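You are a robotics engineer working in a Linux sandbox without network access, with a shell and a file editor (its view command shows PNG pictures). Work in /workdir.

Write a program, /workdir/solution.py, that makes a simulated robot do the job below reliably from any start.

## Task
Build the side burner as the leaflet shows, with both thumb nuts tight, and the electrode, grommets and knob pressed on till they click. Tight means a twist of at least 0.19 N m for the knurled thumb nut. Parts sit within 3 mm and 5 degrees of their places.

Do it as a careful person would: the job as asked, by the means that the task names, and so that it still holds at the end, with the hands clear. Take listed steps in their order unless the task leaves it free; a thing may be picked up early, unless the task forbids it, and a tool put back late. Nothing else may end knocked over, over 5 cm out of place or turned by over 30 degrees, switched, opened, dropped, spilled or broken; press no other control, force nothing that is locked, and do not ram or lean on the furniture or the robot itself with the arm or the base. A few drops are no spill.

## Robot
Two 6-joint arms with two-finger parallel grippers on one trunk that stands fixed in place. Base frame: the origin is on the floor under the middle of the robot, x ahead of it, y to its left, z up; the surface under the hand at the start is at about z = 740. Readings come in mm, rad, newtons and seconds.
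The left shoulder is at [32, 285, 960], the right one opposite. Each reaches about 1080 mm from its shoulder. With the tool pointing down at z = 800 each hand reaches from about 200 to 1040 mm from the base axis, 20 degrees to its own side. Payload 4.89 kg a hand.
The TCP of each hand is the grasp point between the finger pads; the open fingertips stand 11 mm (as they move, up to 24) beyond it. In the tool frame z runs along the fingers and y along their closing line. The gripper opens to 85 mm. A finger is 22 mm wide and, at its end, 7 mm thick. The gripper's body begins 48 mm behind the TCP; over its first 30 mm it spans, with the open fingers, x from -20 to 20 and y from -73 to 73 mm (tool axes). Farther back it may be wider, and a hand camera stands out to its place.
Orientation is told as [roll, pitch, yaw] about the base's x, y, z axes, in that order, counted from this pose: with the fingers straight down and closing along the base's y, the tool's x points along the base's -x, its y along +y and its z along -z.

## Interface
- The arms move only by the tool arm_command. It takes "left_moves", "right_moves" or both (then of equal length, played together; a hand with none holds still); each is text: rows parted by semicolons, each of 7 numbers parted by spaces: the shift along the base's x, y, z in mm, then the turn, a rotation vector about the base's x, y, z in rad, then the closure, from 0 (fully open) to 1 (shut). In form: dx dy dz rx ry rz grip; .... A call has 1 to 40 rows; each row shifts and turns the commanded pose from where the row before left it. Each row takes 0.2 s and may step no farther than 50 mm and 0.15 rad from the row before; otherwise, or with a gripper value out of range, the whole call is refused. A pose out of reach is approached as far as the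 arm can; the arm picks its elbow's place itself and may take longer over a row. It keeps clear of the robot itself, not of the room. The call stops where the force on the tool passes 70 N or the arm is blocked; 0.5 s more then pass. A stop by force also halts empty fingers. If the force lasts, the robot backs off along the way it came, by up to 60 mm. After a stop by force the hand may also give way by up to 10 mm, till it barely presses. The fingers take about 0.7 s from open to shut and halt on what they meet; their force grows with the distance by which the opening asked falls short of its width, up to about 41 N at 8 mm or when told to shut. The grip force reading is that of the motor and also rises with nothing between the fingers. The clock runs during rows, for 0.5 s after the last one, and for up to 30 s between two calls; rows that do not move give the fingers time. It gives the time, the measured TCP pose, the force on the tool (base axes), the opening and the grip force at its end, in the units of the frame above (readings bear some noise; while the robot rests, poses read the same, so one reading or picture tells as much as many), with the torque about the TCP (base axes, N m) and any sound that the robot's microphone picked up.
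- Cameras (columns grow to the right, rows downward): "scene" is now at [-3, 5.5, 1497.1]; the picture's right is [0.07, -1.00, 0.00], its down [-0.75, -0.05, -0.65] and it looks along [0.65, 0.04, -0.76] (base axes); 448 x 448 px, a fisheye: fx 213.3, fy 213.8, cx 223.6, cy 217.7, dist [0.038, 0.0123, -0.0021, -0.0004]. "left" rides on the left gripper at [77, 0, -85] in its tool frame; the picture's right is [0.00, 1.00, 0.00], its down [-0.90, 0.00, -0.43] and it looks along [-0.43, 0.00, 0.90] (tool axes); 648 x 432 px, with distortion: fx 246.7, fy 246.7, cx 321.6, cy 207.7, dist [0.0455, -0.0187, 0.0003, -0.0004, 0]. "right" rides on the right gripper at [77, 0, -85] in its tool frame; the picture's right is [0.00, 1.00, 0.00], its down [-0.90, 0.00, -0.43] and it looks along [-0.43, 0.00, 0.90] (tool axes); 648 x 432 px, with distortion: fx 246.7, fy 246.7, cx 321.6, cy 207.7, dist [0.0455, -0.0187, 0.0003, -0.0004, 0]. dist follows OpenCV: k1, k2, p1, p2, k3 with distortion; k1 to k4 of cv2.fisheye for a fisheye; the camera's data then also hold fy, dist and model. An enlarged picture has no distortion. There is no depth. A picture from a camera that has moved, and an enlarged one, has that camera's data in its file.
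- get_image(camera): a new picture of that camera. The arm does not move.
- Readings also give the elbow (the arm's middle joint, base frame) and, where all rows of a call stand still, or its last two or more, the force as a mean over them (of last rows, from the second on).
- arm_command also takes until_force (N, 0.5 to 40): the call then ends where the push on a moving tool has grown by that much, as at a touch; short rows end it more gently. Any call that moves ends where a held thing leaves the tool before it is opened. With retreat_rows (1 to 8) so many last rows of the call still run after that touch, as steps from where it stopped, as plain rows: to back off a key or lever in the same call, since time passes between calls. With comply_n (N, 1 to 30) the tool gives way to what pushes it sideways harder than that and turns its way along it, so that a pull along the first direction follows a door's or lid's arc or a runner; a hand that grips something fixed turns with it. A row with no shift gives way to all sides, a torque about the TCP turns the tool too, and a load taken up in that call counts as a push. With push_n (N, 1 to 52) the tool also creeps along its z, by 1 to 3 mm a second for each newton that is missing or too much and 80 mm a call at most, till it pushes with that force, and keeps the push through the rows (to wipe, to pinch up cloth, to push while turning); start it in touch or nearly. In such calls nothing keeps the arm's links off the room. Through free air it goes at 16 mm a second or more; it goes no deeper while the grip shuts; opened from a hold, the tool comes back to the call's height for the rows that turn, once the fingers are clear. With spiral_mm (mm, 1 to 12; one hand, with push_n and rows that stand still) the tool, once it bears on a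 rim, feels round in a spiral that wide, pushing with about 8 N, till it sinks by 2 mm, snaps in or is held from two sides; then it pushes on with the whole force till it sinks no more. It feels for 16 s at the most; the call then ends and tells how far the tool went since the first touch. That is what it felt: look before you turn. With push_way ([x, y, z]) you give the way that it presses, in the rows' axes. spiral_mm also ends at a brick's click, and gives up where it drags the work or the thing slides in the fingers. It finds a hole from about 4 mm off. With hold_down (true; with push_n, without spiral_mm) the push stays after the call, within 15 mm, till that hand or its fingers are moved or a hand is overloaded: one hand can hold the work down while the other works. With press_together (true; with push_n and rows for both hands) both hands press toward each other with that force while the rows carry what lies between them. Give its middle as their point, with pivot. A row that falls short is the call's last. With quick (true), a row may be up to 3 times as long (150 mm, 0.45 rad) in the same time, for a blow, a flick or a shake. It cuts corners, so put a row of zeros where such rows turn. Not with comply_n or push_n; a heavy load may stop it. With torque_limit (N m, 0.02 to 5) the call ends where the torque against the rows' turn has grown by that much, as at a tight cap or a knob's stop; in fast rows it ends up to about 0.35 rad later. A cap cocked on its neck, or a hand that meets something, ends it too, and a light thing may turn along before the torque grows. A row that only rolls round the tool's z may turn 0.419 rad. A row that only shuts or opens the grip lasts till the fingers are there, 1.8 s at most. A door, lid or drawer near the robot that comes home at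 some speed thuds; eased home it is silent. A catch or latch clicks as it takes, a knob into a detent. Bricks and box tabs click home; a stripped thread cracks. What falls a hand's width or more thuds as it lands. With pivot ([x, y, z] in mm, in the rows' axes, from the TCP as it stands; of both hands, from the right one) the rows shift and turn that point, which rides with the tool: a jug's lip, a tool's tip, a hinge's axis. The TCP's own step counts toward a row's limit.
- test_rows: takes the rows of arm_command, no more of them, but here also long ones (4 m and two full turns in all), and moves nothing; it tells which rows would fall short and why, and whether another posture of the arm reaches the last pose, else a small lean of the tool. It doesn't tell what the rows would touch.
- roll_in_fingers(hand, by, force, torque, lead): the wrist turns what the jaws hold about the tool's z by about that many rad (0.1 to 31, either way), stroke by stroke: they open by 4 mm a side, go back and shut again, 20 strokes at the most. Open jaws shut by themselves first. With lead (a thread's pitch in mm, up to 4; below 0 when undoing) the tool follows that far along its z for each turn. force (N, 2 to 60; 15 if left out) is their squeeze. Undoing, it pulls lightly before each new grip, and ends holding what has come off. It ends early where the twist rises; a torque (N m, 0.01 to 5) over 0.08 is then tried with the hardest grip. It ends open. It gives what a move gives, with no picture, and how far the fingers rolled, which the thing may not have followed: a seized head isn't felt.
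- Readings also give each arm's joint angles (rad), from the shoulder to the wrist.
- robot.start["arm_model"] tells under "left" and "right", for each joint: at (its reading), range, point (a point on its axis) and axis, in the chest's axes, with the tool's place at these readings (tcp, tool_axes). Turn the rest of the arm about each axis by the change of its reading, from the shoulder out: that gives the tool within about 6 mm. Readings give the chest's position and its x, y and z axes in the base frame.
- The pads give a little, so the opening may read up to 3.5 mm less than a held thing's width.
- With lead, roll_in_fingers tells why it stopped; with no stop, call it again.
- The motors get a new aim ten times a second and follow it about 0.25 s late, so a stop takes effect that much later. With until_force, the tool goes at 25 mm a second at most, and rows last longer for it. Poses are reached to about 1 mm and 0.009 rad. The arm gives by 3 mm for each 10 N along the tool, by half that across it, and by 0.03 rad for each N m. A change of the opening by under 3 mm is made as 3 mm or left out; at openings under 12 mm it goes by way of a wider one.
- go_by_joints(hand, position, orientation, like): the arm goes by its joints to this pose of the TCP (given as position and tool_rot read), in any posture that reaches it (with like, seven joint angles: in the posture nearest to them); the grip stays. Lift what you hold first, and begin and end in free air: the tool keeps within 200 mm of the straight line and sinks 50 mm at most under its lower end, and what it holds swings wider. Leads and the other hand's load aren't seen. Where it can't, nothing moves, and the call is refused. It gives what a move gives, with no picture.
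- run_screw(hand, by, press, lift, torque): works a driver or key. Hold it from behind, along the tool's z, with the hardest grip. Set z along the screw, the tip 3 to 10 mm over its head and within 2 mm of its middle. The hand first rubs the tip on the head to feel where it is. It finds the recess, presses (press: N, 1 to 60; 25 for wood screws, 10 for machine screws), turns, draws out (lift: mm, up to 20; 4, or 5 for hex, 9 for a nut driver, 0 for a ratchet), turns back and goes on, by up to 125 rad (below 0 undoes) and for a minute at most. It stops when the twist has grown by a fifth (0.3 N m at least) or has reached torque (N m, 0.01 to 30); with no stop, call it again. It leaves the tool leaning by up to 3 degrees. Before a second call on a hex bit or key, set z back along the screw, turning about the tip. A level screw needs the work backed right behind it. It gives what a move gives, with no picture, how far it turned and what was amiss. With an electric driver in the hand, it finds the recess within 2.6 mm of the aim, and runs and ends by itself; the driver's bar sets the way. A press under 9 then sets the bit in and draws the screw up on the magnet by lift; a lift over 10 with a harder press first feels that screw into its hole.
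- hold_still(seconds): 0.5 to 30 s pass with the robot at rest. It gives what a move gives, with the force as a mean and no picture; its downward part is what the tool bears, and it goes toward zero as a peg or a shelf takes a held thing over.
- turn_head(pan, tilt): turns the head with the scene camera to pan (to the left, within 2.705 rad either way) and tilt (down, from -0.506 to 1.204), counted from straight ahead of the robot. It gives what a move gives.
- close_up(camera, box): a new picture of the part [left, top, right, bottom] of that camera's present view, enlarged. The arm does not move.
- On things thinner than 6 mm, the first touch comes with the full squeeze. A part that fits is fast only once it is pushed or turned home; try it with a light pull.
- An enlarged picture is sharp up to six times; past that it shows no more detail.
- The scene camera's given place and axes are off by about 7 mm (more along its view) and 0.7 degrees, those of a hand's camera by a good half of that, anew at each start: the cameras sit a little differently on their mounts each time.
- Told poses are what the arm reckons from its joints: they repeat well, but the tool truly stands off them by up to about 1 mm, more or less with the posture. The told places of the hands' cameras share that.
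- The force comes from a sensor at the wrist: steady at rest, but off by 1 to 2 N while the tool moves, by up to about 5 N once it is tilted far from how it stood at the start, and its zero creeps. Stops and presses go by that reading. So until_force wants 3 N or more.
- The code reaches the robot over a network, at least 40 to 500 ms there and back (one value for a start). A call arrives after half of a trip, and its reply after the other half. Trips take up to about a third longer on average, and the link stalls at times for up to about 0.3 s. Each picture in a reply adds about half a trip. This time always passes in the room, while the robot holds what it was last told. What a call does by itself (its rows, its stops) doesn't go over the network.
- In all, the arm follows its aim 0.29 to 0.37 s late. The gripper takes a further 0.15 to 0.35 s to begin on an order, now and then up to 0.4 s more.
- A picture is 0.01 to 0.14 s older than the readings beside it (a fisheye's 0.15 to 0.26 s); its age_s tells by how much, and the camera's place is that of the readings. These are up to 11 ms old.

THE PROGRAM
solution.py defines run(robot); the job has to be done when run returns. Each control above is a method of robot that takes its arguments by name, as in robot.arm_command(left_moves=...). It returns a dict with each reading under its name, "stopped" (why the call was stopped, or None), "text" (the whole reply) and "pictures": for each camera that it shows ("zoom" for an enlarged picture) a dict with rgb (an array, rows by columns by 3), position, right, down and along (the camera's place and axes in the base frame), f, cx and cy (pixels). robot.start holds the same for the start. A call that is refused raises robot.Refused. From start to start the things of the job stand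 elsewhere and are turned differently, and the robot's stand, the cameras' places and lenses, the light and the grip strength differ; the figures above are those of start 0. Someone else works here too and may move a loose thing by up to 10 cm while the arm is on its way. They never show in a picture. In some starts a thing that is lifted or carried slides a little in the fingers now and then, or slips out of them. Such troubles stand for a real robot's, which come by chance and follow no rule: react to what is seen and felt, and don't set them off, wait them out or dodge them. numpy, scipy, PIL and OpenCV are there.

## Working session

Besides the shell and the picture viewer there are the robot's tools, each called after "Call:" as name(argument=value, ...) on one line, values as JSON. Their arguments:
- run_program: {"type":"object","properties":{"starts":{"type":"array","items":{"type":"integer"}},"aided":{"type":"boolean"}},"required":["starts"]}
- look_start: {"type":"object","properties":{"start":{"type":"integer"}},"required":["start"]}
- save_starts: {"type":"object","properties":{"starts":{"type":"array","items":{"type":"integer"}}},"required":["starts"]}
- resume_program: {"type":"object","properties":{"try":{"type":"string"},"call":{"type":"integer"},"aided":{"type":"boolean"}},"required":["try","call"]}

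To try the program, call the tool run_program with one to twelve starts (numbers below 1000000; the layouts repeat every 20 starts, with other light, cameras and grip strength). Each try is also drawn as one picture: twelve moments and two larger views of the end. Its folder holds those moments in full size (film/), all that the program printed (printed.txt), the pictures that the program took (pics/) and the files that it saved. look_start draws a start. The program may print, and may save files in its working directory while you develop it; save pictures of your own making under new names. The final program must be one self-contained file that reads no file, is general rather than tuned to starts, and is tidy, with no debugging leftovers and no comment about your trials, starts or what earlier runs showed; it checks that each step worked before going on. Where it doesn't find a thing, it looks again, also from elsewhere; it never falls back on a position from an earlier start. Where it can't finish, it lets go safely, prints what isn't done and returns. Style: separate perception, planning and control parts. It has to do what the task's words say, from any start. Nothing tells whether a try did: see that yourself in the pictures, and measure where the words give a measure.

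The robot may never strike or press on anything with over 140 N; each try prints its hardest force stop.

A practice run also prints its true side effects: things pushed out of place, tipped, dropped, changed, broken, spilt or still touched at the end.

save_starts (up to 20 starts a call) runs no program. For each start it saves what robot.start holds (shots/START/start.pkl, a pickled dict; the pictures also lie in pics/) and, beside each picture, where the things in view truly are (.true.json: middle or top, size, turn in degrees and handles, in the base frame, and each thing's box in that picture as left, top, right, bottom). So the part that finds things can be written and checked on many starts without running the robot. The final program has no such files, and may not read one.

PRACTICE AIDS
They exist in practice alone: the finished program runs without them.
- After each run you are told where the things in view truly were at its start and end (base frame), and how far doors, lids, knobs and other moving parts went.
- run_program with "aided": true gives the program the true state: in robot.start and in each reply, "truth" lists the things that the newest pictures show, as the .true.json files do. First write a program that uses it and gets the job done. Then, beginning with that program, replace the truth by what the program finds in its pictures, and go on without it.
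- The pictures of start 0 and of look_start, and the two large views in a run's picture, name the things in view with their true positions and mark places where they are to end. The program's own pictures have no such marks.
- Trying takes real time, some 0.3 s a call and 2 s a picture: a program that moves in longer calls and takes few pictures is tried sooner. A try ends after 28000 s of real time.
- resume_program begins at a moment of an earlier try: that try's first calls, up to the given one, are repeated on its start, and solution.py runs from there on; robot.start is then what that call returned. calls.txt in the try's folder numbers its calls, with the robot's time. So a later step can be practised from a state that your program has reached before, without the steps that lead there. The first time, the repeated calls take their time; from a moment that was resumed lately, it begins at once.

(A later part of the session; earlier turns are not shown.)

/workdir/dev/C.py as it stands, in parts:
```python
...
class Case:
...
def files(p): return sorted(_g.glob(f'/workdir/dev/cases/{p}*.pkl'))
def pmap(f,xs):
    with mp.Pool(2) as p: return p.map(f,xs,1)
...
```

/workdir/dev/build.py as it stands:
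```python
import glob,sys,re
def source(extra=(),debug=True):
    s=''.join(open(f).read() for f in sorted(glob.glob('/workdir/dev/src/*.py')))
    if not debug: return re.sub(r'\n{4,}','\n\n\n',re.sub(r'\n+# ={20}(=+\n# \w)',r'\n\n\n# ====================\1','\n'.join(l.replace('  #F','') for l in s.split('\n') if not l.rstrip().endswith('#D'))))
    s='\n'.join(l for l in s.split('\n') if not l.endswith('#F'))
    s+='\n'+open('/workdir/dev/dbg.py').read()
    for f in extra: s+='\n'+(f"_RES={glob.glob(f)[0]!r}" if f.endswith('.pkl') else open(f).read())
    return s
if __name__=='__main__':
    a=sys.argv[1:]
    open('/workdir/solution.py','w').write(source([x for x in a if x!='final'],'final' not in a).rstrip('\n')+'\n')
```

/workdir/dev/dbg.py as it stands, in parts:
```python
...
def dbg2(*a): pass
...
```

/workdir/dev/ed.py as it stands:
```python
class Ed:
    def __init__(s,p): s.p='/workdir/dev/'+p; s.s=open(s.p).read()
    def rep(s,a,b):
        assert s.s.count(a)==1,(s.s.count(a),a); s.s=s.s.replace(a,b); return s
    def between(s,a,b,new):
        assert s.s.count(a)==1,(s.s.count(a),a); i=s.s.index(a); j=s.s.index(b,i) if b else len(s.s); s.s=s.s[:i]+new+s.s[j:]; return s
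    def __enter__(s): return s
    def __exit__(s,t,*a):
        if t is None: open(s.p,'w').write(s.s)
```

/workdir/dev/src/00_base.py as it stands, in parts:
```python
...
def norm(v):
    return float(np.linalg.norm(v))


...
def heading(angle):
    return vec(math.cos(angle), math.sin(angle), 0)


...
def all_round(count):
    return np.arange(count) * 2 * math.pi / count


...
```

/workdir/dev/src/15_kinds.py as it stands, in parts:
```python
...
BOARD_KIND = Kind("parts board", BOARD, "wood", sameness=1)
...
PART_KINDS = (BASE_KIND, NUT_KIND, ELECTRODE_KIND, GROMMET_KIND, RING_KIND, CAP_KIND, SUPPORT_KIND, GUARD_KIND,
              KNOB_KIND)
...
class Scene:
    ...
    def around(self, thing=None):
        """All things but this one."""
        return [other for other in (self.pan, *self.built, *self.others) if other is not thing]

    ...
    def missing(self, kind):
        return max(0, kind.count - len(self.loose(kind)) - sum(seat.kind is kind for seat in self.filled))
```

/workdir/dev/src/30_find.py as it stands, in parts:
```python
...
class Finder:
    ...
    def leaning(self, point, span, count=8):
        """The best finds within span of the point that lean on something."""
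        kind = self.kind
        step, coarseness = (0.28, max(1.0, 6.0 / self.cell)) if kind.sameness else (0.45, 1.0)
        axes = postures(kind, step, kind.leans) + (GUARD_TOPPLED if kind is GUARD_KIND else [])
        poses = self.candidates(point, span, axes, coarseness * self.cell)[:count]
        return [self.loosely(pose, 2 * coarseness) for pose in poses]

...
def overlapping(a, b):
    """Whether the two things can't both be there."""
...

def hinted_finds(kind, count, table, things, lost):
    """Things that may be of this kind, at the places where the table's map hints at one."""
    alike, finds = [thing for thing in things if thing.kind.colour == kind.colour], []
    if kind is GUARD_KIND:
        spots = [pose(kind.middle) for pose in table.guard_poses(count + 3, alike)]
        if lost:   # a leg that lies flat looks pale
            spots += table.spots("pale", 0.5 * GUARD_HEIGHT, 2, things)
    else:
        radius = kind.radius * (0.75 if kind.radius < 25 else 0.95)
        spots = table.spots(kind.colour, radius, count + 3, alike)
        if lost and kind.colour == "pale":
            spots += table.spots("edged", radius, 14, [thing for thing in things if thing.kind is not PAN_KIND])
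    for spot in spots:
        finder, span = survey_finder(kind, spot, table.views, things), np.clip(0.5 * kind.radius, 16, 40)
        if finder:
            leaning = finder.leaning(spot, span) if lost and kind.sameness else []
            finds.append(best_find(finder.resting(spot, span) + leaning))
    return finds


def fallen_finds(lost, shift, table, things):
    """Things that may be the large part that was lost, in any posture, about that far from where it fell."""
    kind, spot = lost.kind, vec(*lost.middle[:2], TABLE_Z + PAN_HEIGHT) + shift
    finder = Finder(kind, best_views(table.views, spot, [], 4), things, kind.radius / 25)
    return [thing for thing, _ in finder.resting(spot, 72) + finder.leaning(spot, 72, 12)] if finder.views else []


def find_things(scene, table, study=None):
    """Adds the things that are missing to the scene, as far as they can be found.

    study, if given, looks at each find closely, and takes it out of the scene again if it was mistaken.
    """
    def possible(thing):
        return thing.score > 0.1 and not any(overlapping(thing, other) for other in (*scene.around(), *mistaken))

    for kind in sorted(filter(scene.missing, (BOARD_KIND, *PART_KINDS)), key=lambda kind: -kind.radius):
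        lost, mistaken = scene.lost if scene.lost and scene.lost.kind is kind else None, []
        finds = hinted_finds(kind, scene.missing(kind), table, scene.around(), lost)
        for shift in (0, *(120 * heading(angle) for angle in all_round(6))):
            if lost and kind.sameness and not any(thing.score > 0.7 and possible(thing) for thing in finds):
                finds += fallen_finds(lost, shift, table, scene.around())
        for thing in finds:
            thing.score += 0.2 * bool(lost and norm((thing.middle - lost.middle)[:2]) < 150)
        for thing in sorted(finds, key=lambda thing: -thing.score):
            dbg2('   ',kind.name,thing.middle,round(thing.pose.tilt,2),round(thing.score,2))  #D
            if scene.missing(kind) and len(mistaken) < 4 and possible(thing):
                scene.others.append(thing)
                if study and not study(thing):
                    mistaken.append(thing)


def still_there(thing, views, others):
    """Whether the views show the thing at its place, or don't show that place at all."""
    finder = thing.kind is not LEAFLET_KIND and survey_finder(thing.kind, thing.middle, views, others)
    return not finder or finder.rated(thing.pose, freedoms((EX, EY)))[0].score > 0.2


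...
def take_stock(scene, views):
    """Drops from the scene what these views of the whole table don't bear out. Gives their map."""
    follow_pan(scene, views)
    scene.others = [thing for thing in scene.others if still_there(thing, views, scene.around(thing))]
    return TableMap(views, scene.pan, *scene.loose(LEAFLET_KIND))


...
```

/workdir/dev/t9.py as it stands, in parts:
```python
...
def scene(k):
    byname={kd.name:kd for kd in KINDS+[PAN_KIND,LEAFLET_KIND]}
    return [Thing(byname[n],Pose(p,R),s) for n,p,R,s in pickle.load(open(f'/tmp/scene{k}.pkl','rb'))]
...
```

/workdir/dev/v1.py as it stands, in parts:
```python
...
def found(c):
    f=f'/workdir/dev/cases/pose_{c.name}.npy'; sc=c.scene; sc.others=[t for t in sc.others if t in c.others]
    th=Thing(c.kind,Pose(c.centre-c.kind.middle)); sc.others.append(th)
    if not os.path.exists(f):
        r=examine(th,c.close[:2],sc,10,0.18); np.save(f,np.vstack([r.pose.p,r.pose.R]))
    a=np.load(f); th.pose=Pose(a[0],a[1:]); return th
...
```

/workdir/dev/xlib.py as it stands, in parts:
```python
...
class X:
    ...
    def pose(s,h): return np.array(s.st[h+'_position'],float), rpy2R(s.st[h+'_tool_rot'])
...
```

```bash
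cd /workdir/dev; cat src/70_hand.py; cat src/00_base.py | sed -n 1,40p
```

```text
# ======================================================================================
# Control
# ======================================================================================

TOUCH = 5.0                                # the force that counts as a touch
PRESSES = (12.0, 18.0, 23.0, 28.0, 34.0)   # a push fit gets these forces in turn


class Trouble(Exception):
    """Something didn't go as planned; the step is tried anew."""


SETBACKS = (Trouble, ValueError, cv2.error)   # the last two can come of a picture with nothing to fit a shape to


class Hand:
    """One arm with its gripper and camera. Its pose is kept in the frame of its camera's told places."""

    def __init__(self, robot, side):
        start = robot.start
        self.robot, self.side, self.reply = robot, side, start
        self.arm = Arm(start["arm_model"][side], Pose(start["chest position"], np.array(start["chest axes"]).T))
        self.lens, self.mount, self.table_tint = start["pictures"][side], Pose(), None
        self.first_view = View(self.lens, self.opening, self.mount, None)
        self.pose, self.asked_opening = self.first_view.tool, FULL_OPENING
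        self.offset = self.pose.p - self.reading("position")
        self.parking, self.parked = Pose((400, self.arm.side * 540, 1020), tool_axes(0)), False
        self.kind = self.hold = None   # of the part in the fingers; hold is the tool's pose in that part's frame
        self.snapped = False           # whether the part that it works on was heard to click home
        self.popped = False            # whether some other push fit was heard to come loose
        self.failed_at = []            # poses that the planner is to shun

    # ---- Readings

    def reading(self, name):
        return np.array(self.reply[f"{self.side}_{name}"], float)

    @property
    def opening(self):
        return float(self.reading("gripper_width"))

    @property
    def measured(self):
        axes = Rotation.from_euler("xyz", self.reading("tool_rot")).as_matrix() @ TOOL_DOWN
        return Pose(self.reading("position") + self.offset, axes)

    @property
    def held(self):
        return Thing(self.kind, self.measured @ self.hold.inverse())

    @property
    def blocks(self):
        load = load_blocks(self.kind, self.hold) if self.kind else []
        return hand_blocks(*sorted((self.opening, self.asked_opening), reverse=True)) + load

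    def grips(self):
        """Whether something keeps the fingers from closing as far as they were asked to."""
        return self.opening > self.asked_opening + 1.2

    # ---- Orders

    def order(self, control, **arguments):
        try:
            reply = getattr(self.robot, control)(**arguments)
        except self.robot.Refused as refusal:
            self.pose = self.measured
            raise Trouble(f"the robot refused an order: {refusal}") from refusal
        for sound in re.findall(r"snap|pop", "".join(re.findall(r"heard:.*", reply["text"]))):
            self.popped = self.popped or (sound == "pop" and not self.snapped and self.kind not in PUSH_FITS)
            self.snapped = sound == "snap"
        return reply

    def follow(self, poses, **options):
        """Moves through the poses, one row each. Tells why it stopped, or None."""
        closure = min(1.0, max(0.0, 1 - self.asked_opening / FULL_OPENING))
        self.parked = False
        for first in range(0, len(poses), 40):
            rows = []
            for pose in poses[first:first + 40]:
                step = (*(pose.p - self.pose.p), *turn_of(pose.R @ self.pose.R.T), closure)
                rows.append(" ".join(f"{x:.5f}" for x in step))
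                self.pose = pose
            self.reply = self.order("arm_command", **{f"{self.side}_moves": ";".join(rows)}, **options)
            short = "out of reach" in self.reply["text"]
            if short or self.reply["stopped"] or "push_n" in options:
                self.pose = self.measured
            if short:
                self.failed_at.append(poses[-1])
                raise Trouble(f"the {self.side} hand fell short of a pose")
            if self.reply["stopped"]:
                return self.reply["stopped"]
        return None

    def go(self, *targets, speed=None):
        """A move through free air, gentler with a part in the fingers; it ends with the arm at rest."""
        step = 0.2 * (speed or (120.0 if self.kind else 200.0))
        poses = [pose for start, end in zip((self.pose, *targets), targets) for pose in self.arm.path(start, end, step)]
        stop = self.follow(poses + poses[-1:] * 2)
        if stop:
            raise Trouble(f"the {self.side} hand was stopped ({stop})")

    def feel(self, near, end, speed=8.0):
        """Goes by way of near to end, the last stretch at speed, till it touches something. Tells whether it did."""
        poses = self.arm.path(self.pose, near, 5.0, 0.05) + self.arm.path(near, end, speed * 0.2, 0.05)
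        return self.follow(poses, until_force=TOUCH) is not None

    def push(self, force, **options):
        """Pushes straight down with this force, which stays till the next order."""
        self.follow([self.pose] * 5, push_n=force, push_way=[0.0, 0.0, -1.0], **options)

    def press_home(self, clicked_before):
        """Presses the held push fit harder and harder, and eases off. Tells whether it has clicked and stayed."""
        for force in PRESSES:
            if not self.snapped:
                self.push(force)
        self.snapped = self.snapped or clicked_before
        self.push(10.0)
        self.push(2.0)
        return self.snapped

    def shove(self, way):
        """Pushes what is in the tool's way along with it, unless that takes much force, and lets off."""
        self.follow(self.arm.path(self.pose, self.pose.shifted(way), 3.0), until_force=35.0)
        self.go(self.measured.shifted(unit(way) * -6))

    def screw(self, pitch, torque):
        """Turns what the fingers hold for some strokes. Tells whether it has come tight."""
        self.reply = self.order("roll_in_fingers", hand=self.side, by=31.0, lead=pitch, torque=torque)
        self.pose, self.asked_opening = self.measured, self.opening
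        return "rose to the torque" in self.reply["text"]

    def set_opening(self, opening):
        self.asked_opening = opening
        self.follow([self.pose])

    def let_go(self, opening):
        """Opens the fingers and draws them back."""
        self.kind = self.hold = None
        self.set_opening(opening)
        back = self.pose.shifted(run_up(self.pose))
        self.go(self.arm.within_reach(back) or back, speed=100)

    # ---- Pictures

    def camera_at(self, tool, opening):
        return Camera(self.lens, tool, opening, self.mount)

    def look(self, points=None, border=4.0):
        """A picture; with points, an enlarged one of them."""
        if points is None:
            picture = self.order("get_image", camera=self.side)["pictures"][self.side]
        else:
            camera = self.camera_at(self.pose, self.opening)
            pixels = camera.project(points)
            pad = border / float(camera.pixel_size(np.mean(points, 0)))
            low, high = pixels.min(0) - pad, pixels.max(0) + pad
            half = camera.size / 2 * np.clip(((high - low) / camera.size).max(), 1 / 6, 1)
            middle = np.clip((low + high) / 2, half, camera.size - half)
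            box = [int(round(x)) for x in (*(middle - half), *(middle + half))]
            picture = self.order("close_up", camera=self.side, box=box)["pictures"]["zoom"]
        view = View(picture, self.opening, self.mount, self.table_tint)
        dbg_view(self, picture)  #D
        self.pose = view.tool
        self.offset = (self.offset + self.pose.p - self.reading("position")) / 2
        return view
"""Builds the side burner as its leaflet shows.

Lengths are in mm, angles in rad, forces in N, all in the robot's base frame unless said otherwise.
The file has four parts: the things' shapes, perception, planning and control; the job comes last.
"""
import contextlib
import functools
import itertools
import math
import re
from dataclasses import dataclass, replace

import cv2
import numpy as np
from scipy.spatial.distance import cdist
from scipy.spatial.transform import Rotation

# ======================================================================================
# Geometry
# ======================================================================================

EX, EY, UP = np.eye(3)
TOOL_DOWN = np.diag([-1.0, 1.0, -1.0])


def vec(*values):
    return np.array(values, float)


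def norm(v):
    return float(np.linalg.norm(v))


def unit(v):
    v = np.asarray(v, float)
    return v / np.maximum(np.linalg.norm(v, axis=-1, keepdims=True), 1e-12)


def turn(rotvec):
    return cv2.Rodrigues(np.asarray(rotvec, float))[0]
```

```bash
cat /tmp/u7.txt
```

```text
PAN 022-200_1330 guar z792 T25 (0.53, 0.38, 0.66, array([ 917., -404.,  768.]), 0.0)
022-200_1330 guar z792 T25 True (1, 0.46, 1.01) (array([897.,  68., 829.]), 0.76, 0.12) 118
PAN 022-203_107 base z781 T24 (0.48, 0.39, 0.74, array([ 910., -340.,  768.]), 0.0)
022-203_107 base z781 T24 True (1, 0.43, 1.1) (array([888., 121., 777.]), 0.87, 0.35) 153
PAN 022-207_901 supp z792 T21 (0.58, 0.44, 0.65, array([ 701., -175.,  768.]), 0.0)
022-207_901 supp z792 T21 True (1, 0.36, 1.04) (array([585.,  26., 911.]), 0.63, -0.22) 47
PAN 022-210_1147 guar z817 T0 (0.54, 0.41, 0.66, array([ 977., -396.,  768.]), 0.0)
022-210_1147 guar z817 T0 True (1, 0.0, 0.83) (array([ 842., -128.,  844.]), 0.84, 0.58) 267
PAN 024-411_703 supp z791 T21 (0.39, 0.3, 0.27, array([ 922., -313.,  768.]), 0.0)
024-411_703 supp z791 T21 True (4, 0.42, 0.14) (array([733., 491., 839.]), 0.54, -0.13) 199
PAN 024-413_115 base z807 T9 (0.59, 0.45, 0.8, array([ 810., -334.,  768.]), 0.0)
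024-413_115 base z807 T9 True (2, 0.15, 1.23) (array([ 744., -144.,  849.]), 1.95, 0.36) 141
PAN 027-700_111 base z811 T4 (0.6, 0.38, 0.64, array([ 814., -229.,  768.]), 0.0)
027-700_111 base z811 T4 True (2, 0.08, 1.05) (array([660.,   2., 817.]), 0.79, -0.21) 98
PAN 027-701_530 supp z772 T3 (0.51, 0.4, 0.72, array([ 702., -306.,  768.]), 0.0)
027-701_530 supp z772 T3 True (3, 0.0, 0.9) (array([648., 155., 816.]), 0.62, 0.06) 259
PAN 030-804_449 supp z796 T18 (0.55, 0.43, 0.83, array([ 788., -196.,  768.]), 0.0)
030-804_449 supp z796 T18 True (3, 0.32, 1.2) (array([682., -33., 897.]), 0.37, -0.2) 43
PAN 030-809_582 guar z767 T0 (0.34, 0.32, 0.44, array([ 749., -450.,  768.]), 0.0)
030-809_582 guar z767 T0 True (3, 0.0, 1.29) (array([ 696., -126.,  798.]), 0.56, 0.85) 107
PAN 030-818_681 guar z791 T90 (0.55, 0.39, 0.71, array([ 748., -436.,  768.]), 0.0)
030-818_681 guar z791 T90 True (2, 1.57, 1.01) (array([746.,  63., 843.]), 1.65, -0.2) 64
ok 11 11 time 135.94421152635053 266.94086599349976
burner cap 3 [0.9, 1.01, 1.13] 1.01
electrode 3 [0.86, 0.87, 1.02] 0.87
flame ring 3 [0.87, 0.97, 1.02] 0.97
grommet 14 [-0.63, 0.29, 0.86, 1.09, 1.22, 1.23] 1.27
knob 11 [-0.03, 0.46, 0.6, 0.62, 0.69, 0.71] 0.71
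pan support 3 [0.8, 0.91, 0.94] 0.91
parts board 11 [1.1, 1.43, 1.43, 1.45, 1.46, 1.49] 1.49
thumb nut 7 [0.28, 0.83, 0.87, 0.98, 1.02, 1.03] 0.98
wind guard 18 [0.32, 0.43, 0.73, 0.79, 0.8, 0.82] 0.925
```

```bash
cd /workdir; d=$(ls -d runs/030*818*); echo $d; ls $d | head -60; cd dev; ./rg 030_start818 620 720 | head -70
```

```text
runs/030_start818
calls.txt
dbg.txt
film
film.png
pics
printed.txt
solution.py
state_1016.pkl
state_1054.pkl
state_1092.pkl
state_1130.pkl
state_115.pkl
state_1168.pkl
state_1206.pkl
state_1244.pkl
state_129.pkl
state_159.pkl
state_183.pkl
state_194.pkl
state_261.pkl
state_273.pkl
state_331.pkl
state_345.pkl
state_368.pkl
state_380.pkl
state_446.pkl
state_466.pkl
state_485.pkl
state_509.pkl
state_527.pkl
state_54.pkl
state_546.pkl
state_564.pkl
state_587.pkl
state_605.pkl
state_624.pkl
state_637.pkl
state_708.pkl
state_714.pkl
state_728.pkl
state_74.pkl
state_740.pkl
state_782.pkl
state_836.pkl
state_898.pkl
state_940.pkl
state_95.pkl
state_978.pkl
views.pkl
c624 v218 built l pan support [670.8 -66 821.9] moved [0 0 0] tilt 0 yaw 91.4 s 1 TRUE [-1.8 -1 0.0] 0 91 (794 849)
c629 v220 studied r wind guard [748.4 -295.5 767.5] moved [-1.1 0.0 0] tilt 0 yaw 179.9 s 1.2 TRUE [1.6 0.5 -0.5] 0 -90 (740 795)
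c629 v220 == transfer wind guard right cost 4.3 grasp [770.5 -245.4 796.7] (-0.0 [0 0 0]) put [784.4 -132.4 846.6] (-1.5 [0 0 0]) seat
c635 v221 INJECT wind guard at [727 -152.5 896.9]
c635 v221 TROUBLE DROPPED
c675 v239 studied r wind guard [655.3 -110.6 869.9] moved [8.6 -22.1 1.7] tilt 87 yaw 1.4 s 0.4 TRUE [142.7 -158.4 -78.9] 90 -15 (740 841)
c685 v244 studied r wind guard [644.6 -92.2 873.9] moved [-10.7 18.4 4] tilt 61.3 yaw 0.1 s 0.4 TRUE [153.4 -176.8 -82.9] 90 -15 (740 841)
c690 v246 studied l wind guard [621.1 -123.4 787] moved [-23.5 -31.2 -87] tilt 49.2 yaw -19.7 s 0.6 TRUE [176.9 -145.6 4] 90 -15 (740 841)
c695 v248 studied r wind guard [748.4 -435.4 767.5] moved [0.4 0.6 0] tilt 0 yaw 179.9 s 1.5 TRUE [1.6 0.4 -0.5] 0 -90 (740 795)
c695 v248 == transfer wind guard right cost 4.3 grasp [770.6 -385.3 796.7] (-0.0 [0 0 0]) put [784.4 -132.4 846.6] (-1.5 [0 0 0]) seat
c705 v252 touched r d [-0.2 0.5 0.5] r [-0.0 0.0 -0.0] F [0.2 -0.3 2.3] w 2.8 g [38.8]
c708 v253 built r wind guard [731.1 -111.4 817.4] moved [0 0 0] tilt 0 yaw 91.5 s 1 TRUE [1.9 -0.6 -0.4] 0 -179 (790 845)
c712 v255 studied r wind guard [647.2 -113.9 869.5] moved [26.1 9.5 82.6] tilt 91.7 yaw 1.9 s 0.5 TRUE [85.8 1.9 -52.5] 0 -179 (790 845)
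c712 v255 == transfer wind guard right cost 17.8 grasp [598.1 -140.2 888.5] (-1.5 [1.1 0.0 -0]) put [488.2 186.9 791.5] (0.5 [0.3 -0.5 0]) table
c714 v256 TROUBLE the wind guard has moved
c718 v258 studied wind guard NONE at [647.2 -113.9 869.5] TRUE ((733 -112 817) 0 -179) yaw 1.9
```

```bash
cd /workdir/dev; python build.py ../runs/030_start818/state_708.pkl; cat dbg.py | sed -n 1,200p | grep -n "lost\|def " | head -40
```

```text
4:def _fmt(a):
9:def dbg(*a):
12:def dbg2(*a): pass
13:def _note(r):
16:def dbg_robot(robot):
19:        def __getattr__(self,name):
21:            def call(**k):
29:def _extra(r):
31:def _true(kind,near):
34:def dbg_view(h,pic):
38:def dbg_scene(sc):
40:def dbg_thing(tag,h,old,new):
47:def dbg_hand(tag,h,ref):
49:def dbg_transfer(t):
52:def dbg_end():
57:def dbg_checkpoint(b):
62:def _scene_of(st):
66:def dbg_builder(robot):
77:def dbg_disturb(home):
80:def dbg_trouble(t):
```

Call:
resume_program(try="030_start818", call=708, aided=true)

```text
start 818: the program crashed; ended at 2303 s after 0 calls; force stops 0; side effects: none; picture: runs/031_start818/film.png
truly, at the start (base frame, mm): side burner pan middle [677.0, -46.0, 773.0], turned -179.0 degrees; burner base middle [537.0, 249.0, 751.0], turned 174.0 degrees; brass flame ring middle [479.0, 132.0, 749.0], turned -21.0 degrees; burner cap middle [554.0, 351.0, 747.0], turned 145.0 degrees; pan support middle [763.0, 231.0, 767.0], turned 88.0 degrees; wind guard middle [750.0, -295.0, 767.0], turned -90.0 degrees; wind guard middle [750.0, -435.0, 767.0], turned -90.0 degrees; red grommet middle [462.0, -214.0, 749.0], turned 170.0 degrees; red grommet middle [518.0, -542.0, 749.0], turned 104.0 degrees; red grommet middle [523.0, -418.0, 749.0], turned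 -94.0 degrees; red grommet middle [873.0, -340.0, 749.0], turned 105.0 degrees; white electrode middle [811.0, -217.0, 746.0], turned 161.0 degrees; small black knob middle [600.0, -312.0, 767.0], turned -4.0 degrees; knurled thumb nut middle [565.0, -549.0, 747.0], turned 77.0 degrees; knurled thumb nut middle [831.0, -480.0, 747.0], turned -140.0 degrees; small parts board middle [605.0, -352.0, 753.0], turned -98.0 degrees
truly, at the end (base frame, mm): side burner pan middle [677.0, -46.0, 773.0], turned -179.0 degrees; burner base middle [669.0, -67.0, 801.0], turned -178.0 degrees; brass flame ring middle [669.0, -67.0, 815.0], turned -34.0 degrees; burner cap middle [669.0, -67.0, 825.0], turned 109.0 degrees; pan support middle [669.0, -67.0, 822.0], turned 91.0 degrees; wind guard middle [798.0, -269.0, 791.0], turned -15.0 degrees; wind guard middle [733.0, -112.0, 817.0], turned -179.0 degrees; red grommet middle [600.0, -138.0, 793.0], turned 141.0 degrees; red grommet middle [736.0, 5.0, 793.0], turned 139.0 degrees; red grommet middle [597.0, 2.0, 793.0], turned -118.0 degrees; red grommet middle [740.0, -134.0, 793.0], turned 136.0 degrees; white electrode middle [667.0, -22.0, 801.0], turned 68.0 degrees; small black knob middle [600.0, -312.0, 767.0], turned -4.0 degrees; knurled thumb nut middle [606.0, -68.0, 801.0], turned 95.0 degrees; knurled thumb nut middle [730.0, -65.0, 801.0], turned -138.0 degrees; leaflet middle [965.0, -84.0, 873.0], turned -92.0 degrees
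Traceback (most recent call last):
  File "solution.py", line 2323, in run
    builder = dbg_builder(robot)  #D
  File "solution.py", line 2397, in dbg_builder
    st=pickle.load(open(_RES,'rb')); now=robot.start; spy=dbg_robot(robot); spy.start=_D['start']=st['start']; _D['n']=st['n']
                   ~~~~^^^^^^^^^^^
FileNotFoundError: [Errno 2] No such file or directory: '../runs/030_start818/state_708.pkl'
```

```bash
cd /workdir/dev; python build.py /workdir/runs/030_start818/state_708.pkl; sed -n 55,76p dbg.py
```

```text
_SEATS=[s for st in STEPS for s in st]
_RES=None
def dbg_checkpoint(b):
    sc=b.scene; P=lambda p:(p.p,p.R)
    st=dict(n=_D['n'],hands=[dict(mount=P(h.mount),tint=h.table_tint,pose=P(h.pose),offset=h.offset,asked=h.asked_opening,parked=h.parked) for h in b.hands],
        pan=P(sc.pan.pose),others=[(t.kind.name,P(t.pose),t.score) for t in sc.others],filled=[_SEATS.index(s) for s in sc.filled],on_table=sc.table.on_table,start=_D.get('start'))
    pickle.dump(st,open(f"state_{_D['n']}.pkl",'wb')); dbg('checkpoint')
def _scene_of(st):
    sc=Scene(Pose(*st['pan'])); sc.others=[Thing(_KINDS[n],Pose(*p),s) for n,p,s in st['others']]; sc.filled=[_SEATS[i] for i in st['filled']]
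    sc.table=TableMap.__new__(TableMap); sc.table.on_table=st['on_table']; sc.table.plan=Plan((280,-760),(1160,760),TABLE_Z+12,3.0)
    return sc
def dbg_builder(robot):
    if _RES is None:
        _D['start']={k:v for k,v in robot.start.items() if k!='pictures'}; _D['start']['pictures']={s:robot.start['pictures'][s] for s in('left','right')}
        return Builder(dbg_robot(robot))
    st=pickle.load(open(_RES,'rb')); now=robot.start; spy=dbg_robot(robot); spy.start=_D['start']=st['start']; _D['n']=st['n']
    b=Builder(spy); b.scene=_scene_of(st); b.prepare=lambda:None
    for h,d in zip(b.hands,st['hands']):
        h.mount,h.table_tint,h.pose,h.offset,h.asked_opening,h.parked=Pose(*d['mount']),d['tint'],Pose(*d['pose']),d['offset'],d['asked'],d['parked']; h.reply=now
    return b
_NOISE=0.0
_rng=np.random.default_rng(1)
```

Call:
resume_program(try="030_start818", call=708, aided=true)

```text
start 818: the program ran to its end; ended at 4867 s after 767 calls; force stops 0; side effects: none; picture: runs/032_start818/film.png
truly, at the start (base frame, mm): side burner pan middle [677.0, -46.0, 773.0], turned -179.0 degrees; burner base middle [537.0, 249.0, 751.0], turned 174.0 degrees; brass flame ring middle [479.0, 132.0, 749.0], turned -21.0 degrees; burner cap middle [554.0, 351.0, 747.0], turned 145.0 degrees; pan support middle [763.0, 231.0, 767.0], turned 88.0 degrees; wind guard middle [750.0, -295.0, 767.0], turned -90.0 degrees; wind guard middle [750.0, -435.0, 767.0], turned -90.0 degrees; red grommet middle [462.0, -214.0, 749.0], turned 170.0 degrees; red grommet middle [518.0, -542.0, 749.0], turned 104.0 degrees; red grommet middle [523.0, -418.0, 749.0], turned -94.0 degrees; red grommet middle [873.0, -340.0, 749.0], turned 105.0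 degrees; white electrode middle [811.0, -217.0, 746.0], turned 161.0 degrees; small black knob middle [600.0, -312.0, 767.0], turned -4.0 degrees; knurled thumb nut middle [565.0, -549.0, 747.0], turned 77.0 degrees; knurled thumb nut middle [831.0, -480.0, 747.0], turned -140.0 degrees; small parts board middle [605.0, -352.0, 753.0], turned -98.0 degrees
truly, at the end (base frame, mm): side burner pan middle [677.0, -46.0, 773.0], turned -179.0 degrees; burner base middle [669.0, -67.0, 801.0], turned -178.0 degrees; brass flame ring middle [669.0, -67.0, 815.0], turned -34.0 degrees; burner cap middle [669.0, -67.0, 825.0], turned 109.0 degrees; pan support middle [669.0, -67.0, 822.0], turned 91.0 degrees; wind guard middle [798.0, -269.0, 791.0], turned -15.0 degrees; wind guard middle [733.0, -112.0, 817.0], turned -179.0 degrees; red grommet middle [600.0, -138.0, 793.0], turned 141.0 degrees; red grommet middle [597.0, 2.0, 793.0], turned -118.0 degrees; red grommet middle [740.0, -134.0, 793.0], turned 136.0 degrees; white electrode middle [667.0, -22.0, 801.0], turned 68.0 degrees; small black knob middle [600.0, -312.0, 767.0], turned -4.0 degrees; knurled thumb nut middle [606.0, -68.0, 801.0], turned 95.0 degrees; knurled thumb nut middle [730.0, -65.0, 801.0], turned -138.0 degrees; small parts board middle [605.0, -352.0, 753.0], turned -98.0 degrees; red tape gun middle [573.0, 790.0, 769.0], turned 10.0 degrees
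Giving up, as the wind guard can't be built in.
Not done: wind guard, knob
```

```bash
cd /workdir/dev; ./rg 032_start818 708 900 | cut -c1-220 | head -50
```

```text
c712 v2 studied wind guard NONE at [621.1 -123.4 787] TRUE ((733 -112 817) 0 -179) yaw -19.7
c716 v4 studied wind guard NONE at [621.1 -123.4 787] TRUE ((733 -112 817) 0 -179) yaw -19.7
c716 v4 TROUBLE the wind guard isn't where it was seen
c754 v22 studied wind guard NONE at [607.4 -114.7 817.4] TRUE ((733 -112 817) 0 -179) yaw 1.4
c758 v24 studied r wind guard [590.4 -126.3 762.7] moved [-17 -11.7 -54.7] tilt 0.8 yaw 1.6 s 0.3 TRUE [142.6 14.3 54.3] 0 -179 (790 845)
c762 v26 studied wind guard NONE at [590.4 -126.3 762.7] TRUE ((733 -112 817) 0 -179) yaw 1.6
c762 v26 TROUBLE no wind guard is to be seen within reach
c800 v44 studied wind guard NONE at [607.4 -114.7 817.4] TRUE ((733 -112 817) 0 -179) yaw 1.4
c804 v46 studied r wind guard [589.8 -127.6 767.5] moved [-17.6 -12.9 -49.9] tilt 0 yaw 1.3 s 0.2 TRUE [143.2 15.6 49.5] 0 -179 (790 845)
c808 v48 studied wind guard NONE at [589.8 -127.6 767.5] TRUE ((733 -112 817) 0 -179) yaw 1.2
c808 v48 TROUBLE no wind guard is to be seen within reach
c846 v66 studied wind guard NONE at [607.4 -114.7 817.4] TRUE ((733 -112 817) 0 -179) yaw 1.4
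c850 v68 studied r wind guard [590.5 -126.8 762] moved [-16.9 -12.2 -55.4] tilt 1.5 yaw 1.7 s 0.2 TRUE [142.5 14.8 55] 0 -179 (790 845)
c854 v70 studied wind guard NONE at [590.5 -126.8 762] TRUE ((733 -112 817) 0 -179) yaw 1.6
c854 v70 TROUBLE no wind guard is to be seen within reach
c892 v88 studied wind guard NONE at [607.4 -114.7 817.4] TRUE ((733 -112 817) 0 -179) yaw 1.4
c896 v90 studied wind guard NONE at [607.4 -114.7 817.4] TRUE ((733 -112 817) 0 -179) yaw 1.4
c896 v90 TROUBLE no wind guard is to be seen within reach
```

```bash
cd /workdir/dev; cat > e1.py <<'EOF'
from ed import Ed
with Ed('src/30_find.py') as e:
    e.rep('''def hinted_finds(kind, count, table, things, lost):
    """Things that may be of this kind, at the places where the table's map hints at one."""
''','''def hinted_finds(kind, count, table, things, fallen):
    """Things that may be of this kind, at the places where the table's map hints at one; also fallen ones, if asked."""
''')
    e.rep('''        if lost:   # a leg that lies flat looks pale''','''        if fallen:   # a leg that lies flat looks pale''')
    e.rep('''        if lost and kind.colour == "pale":''','''        if fallen and kind.colour == "pale":''')
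    e.rep('''finder.leaning(spot, span) if lost and kind.sameness else []''','''finder.leaning(spot, span) if fallen and kind.sameness else []''')
    e.rep('''        finds = hinted_finds(kind, scene.missing(kind), table, scene.around(), lost)
''','''        finds = hinted_finds(kind, scene.missing(kind), table, scene.around(), fallen=bool(study))
''')
EOF
python e1.py; ls cases | sed 's/_.*//' | sort | uniq -c
cat > z3.py <<'EOF'
from C import *
import S
def one(f):
    c=Case(f); sc=c.scene; t0=time.time(); before=list(sc.others); V=c.survey; tried=[]
    def study(t):
        ok=t.kind is not c.kind or norm(t.middle-c.centre)<max(10,0.2*c.kind.radius)
        tried.append((t.kind.name[-5:],ok,round(t.score,2)))
        if not ok: sc.others.remove(t)
        return ok
    find_things(sc,take_stock(sc,V),study)
    print(c.tag,tried,round(time.time()-t0),flush=True)
if __name__=='__main__':
    pmap(one,[f for f in files('drop') if any(a in f for a in sys.argv[1:])])
EOF
timeout 400 python z3.py 818_681 203_1429 214_1015 210_927 204_107 207_901 200_1330 811_807
```

```text
    464 built
    174 drop
     20 first
     80 pose
   1338 studied
022-200_1330 guar z792 T25 [('guard', True, 0.81), ('ommet', True, 1.03)] 144
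022-203_1429 guar z767 T0 [('guard', True, 1.01), (' base', True, 0.93), (' ring', True, 0.65), ('trode', True, 0.52)] 264
022-204_107 base z751 T0 [(' base', True, 1.03)] 122
022-210_927 supp z767 T0 [('pport', True, 1.08)] 34
022-207_901 supp z792 T21 [('pport', True, 0.84), ('b nut', True, 0.79), ('ommet', True, 1.08)] 67
```

```bash
cd /workdir/dev; cat > e1.py <<'EOF'
from ed import Ed
s=open('src/30_find.py').read()
a=s.index('def find_things('); b=s.index('def still_there(')
s=s[:a]+'''def searches(kind, scene, table, thorough):
    """Things that may be of this kind, in lists from ever wider searches."""
    for fallen in (False, True) if thorough else (False,):
        yield hinted_finds(kind, scene.missing(kind), table, scene.around(), fallen)
    if kind.sameness and scene.lost and scene.lost.kind is kind:
        for shift in (0, *(120 * heading(angle) for angle in all_round(6))):
            yield fallen_finds(scene.lost, shift, table, scene.around())


def find_kind(kind, scene, table, study):
    """Adds the missing things of this kind to the scene, the surest finds first."""
    def adopt(least_score):
        for thing in sorted(finds, key=lambda thing: -thing.score):
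            wanted = scene.missing(kind) and thing.score > least_score and len(mistaken) < 4
            if wanted and not any(overlapping(thing, other) for other in (*scene.around(), *mistaken)):
                scene.others.append(thing)
                if study and not study(thing):
                    mistaken.append(thing)

    finds, mistaken, lost = [], [], scene.lost
    for more in searches(kind, scene, table, thorough=bool(study)):
        for find in more:
            find.score += 0.2 * bool(lost and lost.kind is kind and norm((find.middle - lost.middle)[:2]) < 150)
            dbg2('   ',kind.name,find.middle,round(find.pose.tilt,2),round(find.score,2))  #D
        finds += more
        adopt(0.7)
        if not scene.missing(kind):
            return
    adopt(0.1)


def find_things(scene, table, study=None):
    """Adds the things that are missing to the scene, as far as they can be found.

    study, if given, looks at each find closely, and takes it out of the scene again if it was mistaken.
    """
    for kind in sorted(filter(scene.missing, (BOARD_KIND, *PART_KINDS)), key=lambda kind: -kind.radius):
        find_kind(kind, scene, table, study)


'''+s[b:]
open('src/30_find.py','w').write(s)
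EOF
python e1.py; timeout 420 python z3.py 818_681 214_1015 210_927 204_107 811_807 809_582
```

```text
022-210_927 supp z767 T0 [('pport', True, 1.08)] 26
022-204_107 base z751 T0 [(' base', True, 1.03)] 28
030-809_582 guar z767 T0 [('guard', True, 1.09)] 28
030-811_807 guar z767 T0 [('guard', True, 1.27)] 27
030-818_681 guar z791 T90 [('guard', True, 0.81)] 65
022-214_1015 guar z767 T0 [('guard', True, 0.67), ('r cap', True, 0.89), ('b nut', True, 0.77)] 134
```

```bash
cd /workdir/dev; cat build.py; echo "SPARE_TRANSFERS = 2" > lim.py; python build.py lim.py /workdir/runs/030_start818/state_708.pkl; tail -5 ../solution.py | cut -c1-150
```

```text
import glob,sys,re
def source(extra=(),debug=True):
    s=''.join(open(f).read() for f in sorted(glob.glob('/workdir/dev/src/*.py')))
    if not debug: return re.sub(r'\n{4,}','\n\n\n',re.sub(r'\n+# ={20}(=+\n# \w)',r'\n\n\n# ====================\1','\n'.join(l.replace('  #F','') for l in s.split('\n') if not l.rstrip().endswith('#D'))))
    s='\n'.join(l for l in s.split('\n') if not l.endswith('#F'))
    s+='\n'+open('/workdir/dev/dbg.py').read()
    for f in extra: s+='\n'+(f"_RES={glob.glob(f)[0]!r}" if f.endswith('.pkl') else open(f).read())
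    return s
if __name__=='__main__':
    a=sys.argv[1:]
    open('/workdir/solution.py','w').write(source([x for x in a if x!='final'],'final' not in a).rstrip('\n')+'\n')
    dbg('TROUBLE',t,*(() if isinstance(t,Trouble) else ('BUG',traceback.format_exc())))

SPARE_TRANSFERS = 2

_RES='/workdir/runs/030_start818/state_708.pkl'
```

Call:
resume_program(try="030_start818", call=708, aided=true)

```text
start 818: the program ran to its end; ended at 2744 s after 136 calls; force stops 0; side effects: none; picture: runs/033_start818/film.png
truly, at the start (base frame, mm): side burner pan middle [677.0, -46.0, 773.0], turned -179.0 degrees; burner base middle [537.0, 249.0, 751.0], turned 174.0 degrees; brass flame ring middle [479.0, 132.0, 749.0], turned -21.0 degrees; burner cap middle [554.0, 351.0, 747.0], turned 145.0 degrees; pan support middle [763.0, 231.0, 767.0], turned 88.0 degrees; wind guard middle [750.0, -295.0, 767.0], turned -90.0 degrees; wind guard middle [750.0, -435.0, 767.0], turned -90.0 degrees; red grommet middle [462.0, -214.0, 749.0], turned 170.0 degrees; red grommet middle [518.0, -542.0, 749.0], turned 104.0 degrees; red grommet middle [523.0, -418.0, 749.0], turned -94.0 degrees; red grommet middle [873.0, -340.0, 749.0], turned 105.0 degrees; white electrode middle [811.0, -217.0, 746.0], turned 161.0 degrees; small black knob middle [600.0, -312.0, 767.0], turned -4.0 degrees; knurled thumb nut middle [565.0, -549.0, 747.0], turned 77.0 degrees; knurled thumb nut middle [831.0, -480.0, 747.0], turned -140.0 degrees; small parts board middle [605.0, -352.0, 753.0], turned -98.0 degrees
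truly, at the end (base frame, mm): side burner pan middle [677.0, -46.0, 773.0], turned -179.0 degrees; burner base middle [669.0, -67.0, 801.0], turned -178.0 degrees; brass flame ring middle [669.0, -67.0, 815.0], turned -34.0 degrees; burner cap middle [669.0, -67.0, 825.0], turned 109.0 degrees; pan support middle [669.0, -67.0, 822.0], turned 91.0 degrees; wind guard middle [607.0, -115.0, 817.0], turned 92.0 degrees; wind guard middle [733.0, -112.0, 817.0], turned -179.0 degrees; red grommet middle [600.0, -138.0, 793.0], turned 141.0 degrees; red grommet middle [597.0, 2.0, 793.0], turned -118.0 degrees; red grommet middle [740.0, -134.0, 793.0], turned 136.0 degrees; white electrode middle [667.0, -22.0, 801.0], turned 68.0 degrees; small black knob middle [590.0, 49.0, 806.0], turned -179.0 degrees; knurled thumb nut middle [606.0, -68.0, 801.0], turned 95.0 degrees; knurled thumb nut middle [730.0, -65.0, 801.0], turned -138.0 degrees; small parts board middle [605.0, -352.0, 753.0], turned -98.0 degrees; red tape gun middle [573.0, 790.0, 769.0], turned 10.0 degrees
The burner is built.
```

```bash
cd /workdir/dev; rm -rf src_bak6; cp -r src src_bak6; python build.py final; cd ..; wc -l solution.py; awk 'length>120{print FILENAME": "FNR": "length}' solution.py; grep -n "dbg\|#D\|#F\|truth\|pickle\|open(" solution.py; python -m pyflakes solution.py 2>&1 | head; python - <<'EOF'
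import re,ast
s=open('/workdir/solution.py').read(); t=ast.parse(s)
names=set()
for n in ast.walk(t):
    if isinstance(n,(ast.FunctionDef,ast.ClassDef)): names.add(n.name)
for n in t.body:
    if isinstance(n,ast.Assign):
        for x in n.targets:
            for y in ast.walk(x):
                if isinstance(y,ast.Name): names.add(y.id)
print([n for n in names if len(re.findall(r'\b'+n+r'\b',s))<2 and not n.startswith('__')])
for f in ast.walk(t):
    if isinstance(f,ast.FunctionDef):
        st={n.id for n in ast.walk(f) if isinstance(n,ast.Name) and isinstance(n.ctx,ast.Store)}|{a.arg for a in f.args.args}
        ld={n.id for n in ast.walk(f) if isinstance(n,ast.Name) and isinstance(n.ctx,ast.Load)}
        u=st-ld-{'_','self'}
        if u: print(f.name,u)
EOF
grep -n -i "trial\|start \|run \|earlier\|tried" solution.py | head -20
```

```text
2317 solution.py
solution.py: 1754: 121
512:    def reopen(self):
2285:            self.scene.reopen()
python3.13: No module named pyflakes
['run']
track_pan {'fit'}
edges {'eye'}
edges {'eye'}
158:        start = self.frame.local(points)
924:        tried = ground.settle(pose(kind.shape.skin), shifts) if ground else shifts
925:        evidence = sum(Outline(view, kind, pose, others, cell).evidence(tried)[0] for view in views)
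927:        found.append((float(evidence[best]), pose.shifted(tried[best])))
1414:        """Poses along the straight line from start to end, easing in and out."""
1474:        """Poses that lead from start to end over or round the things, as low as may be; None if there is no way."""
1820:    """Something didn't go as planned; the step is tried anew."""
1830:        start = robot.start
2290:        """Works at the step till its seats are filled or an earlier one has come undone."""
```

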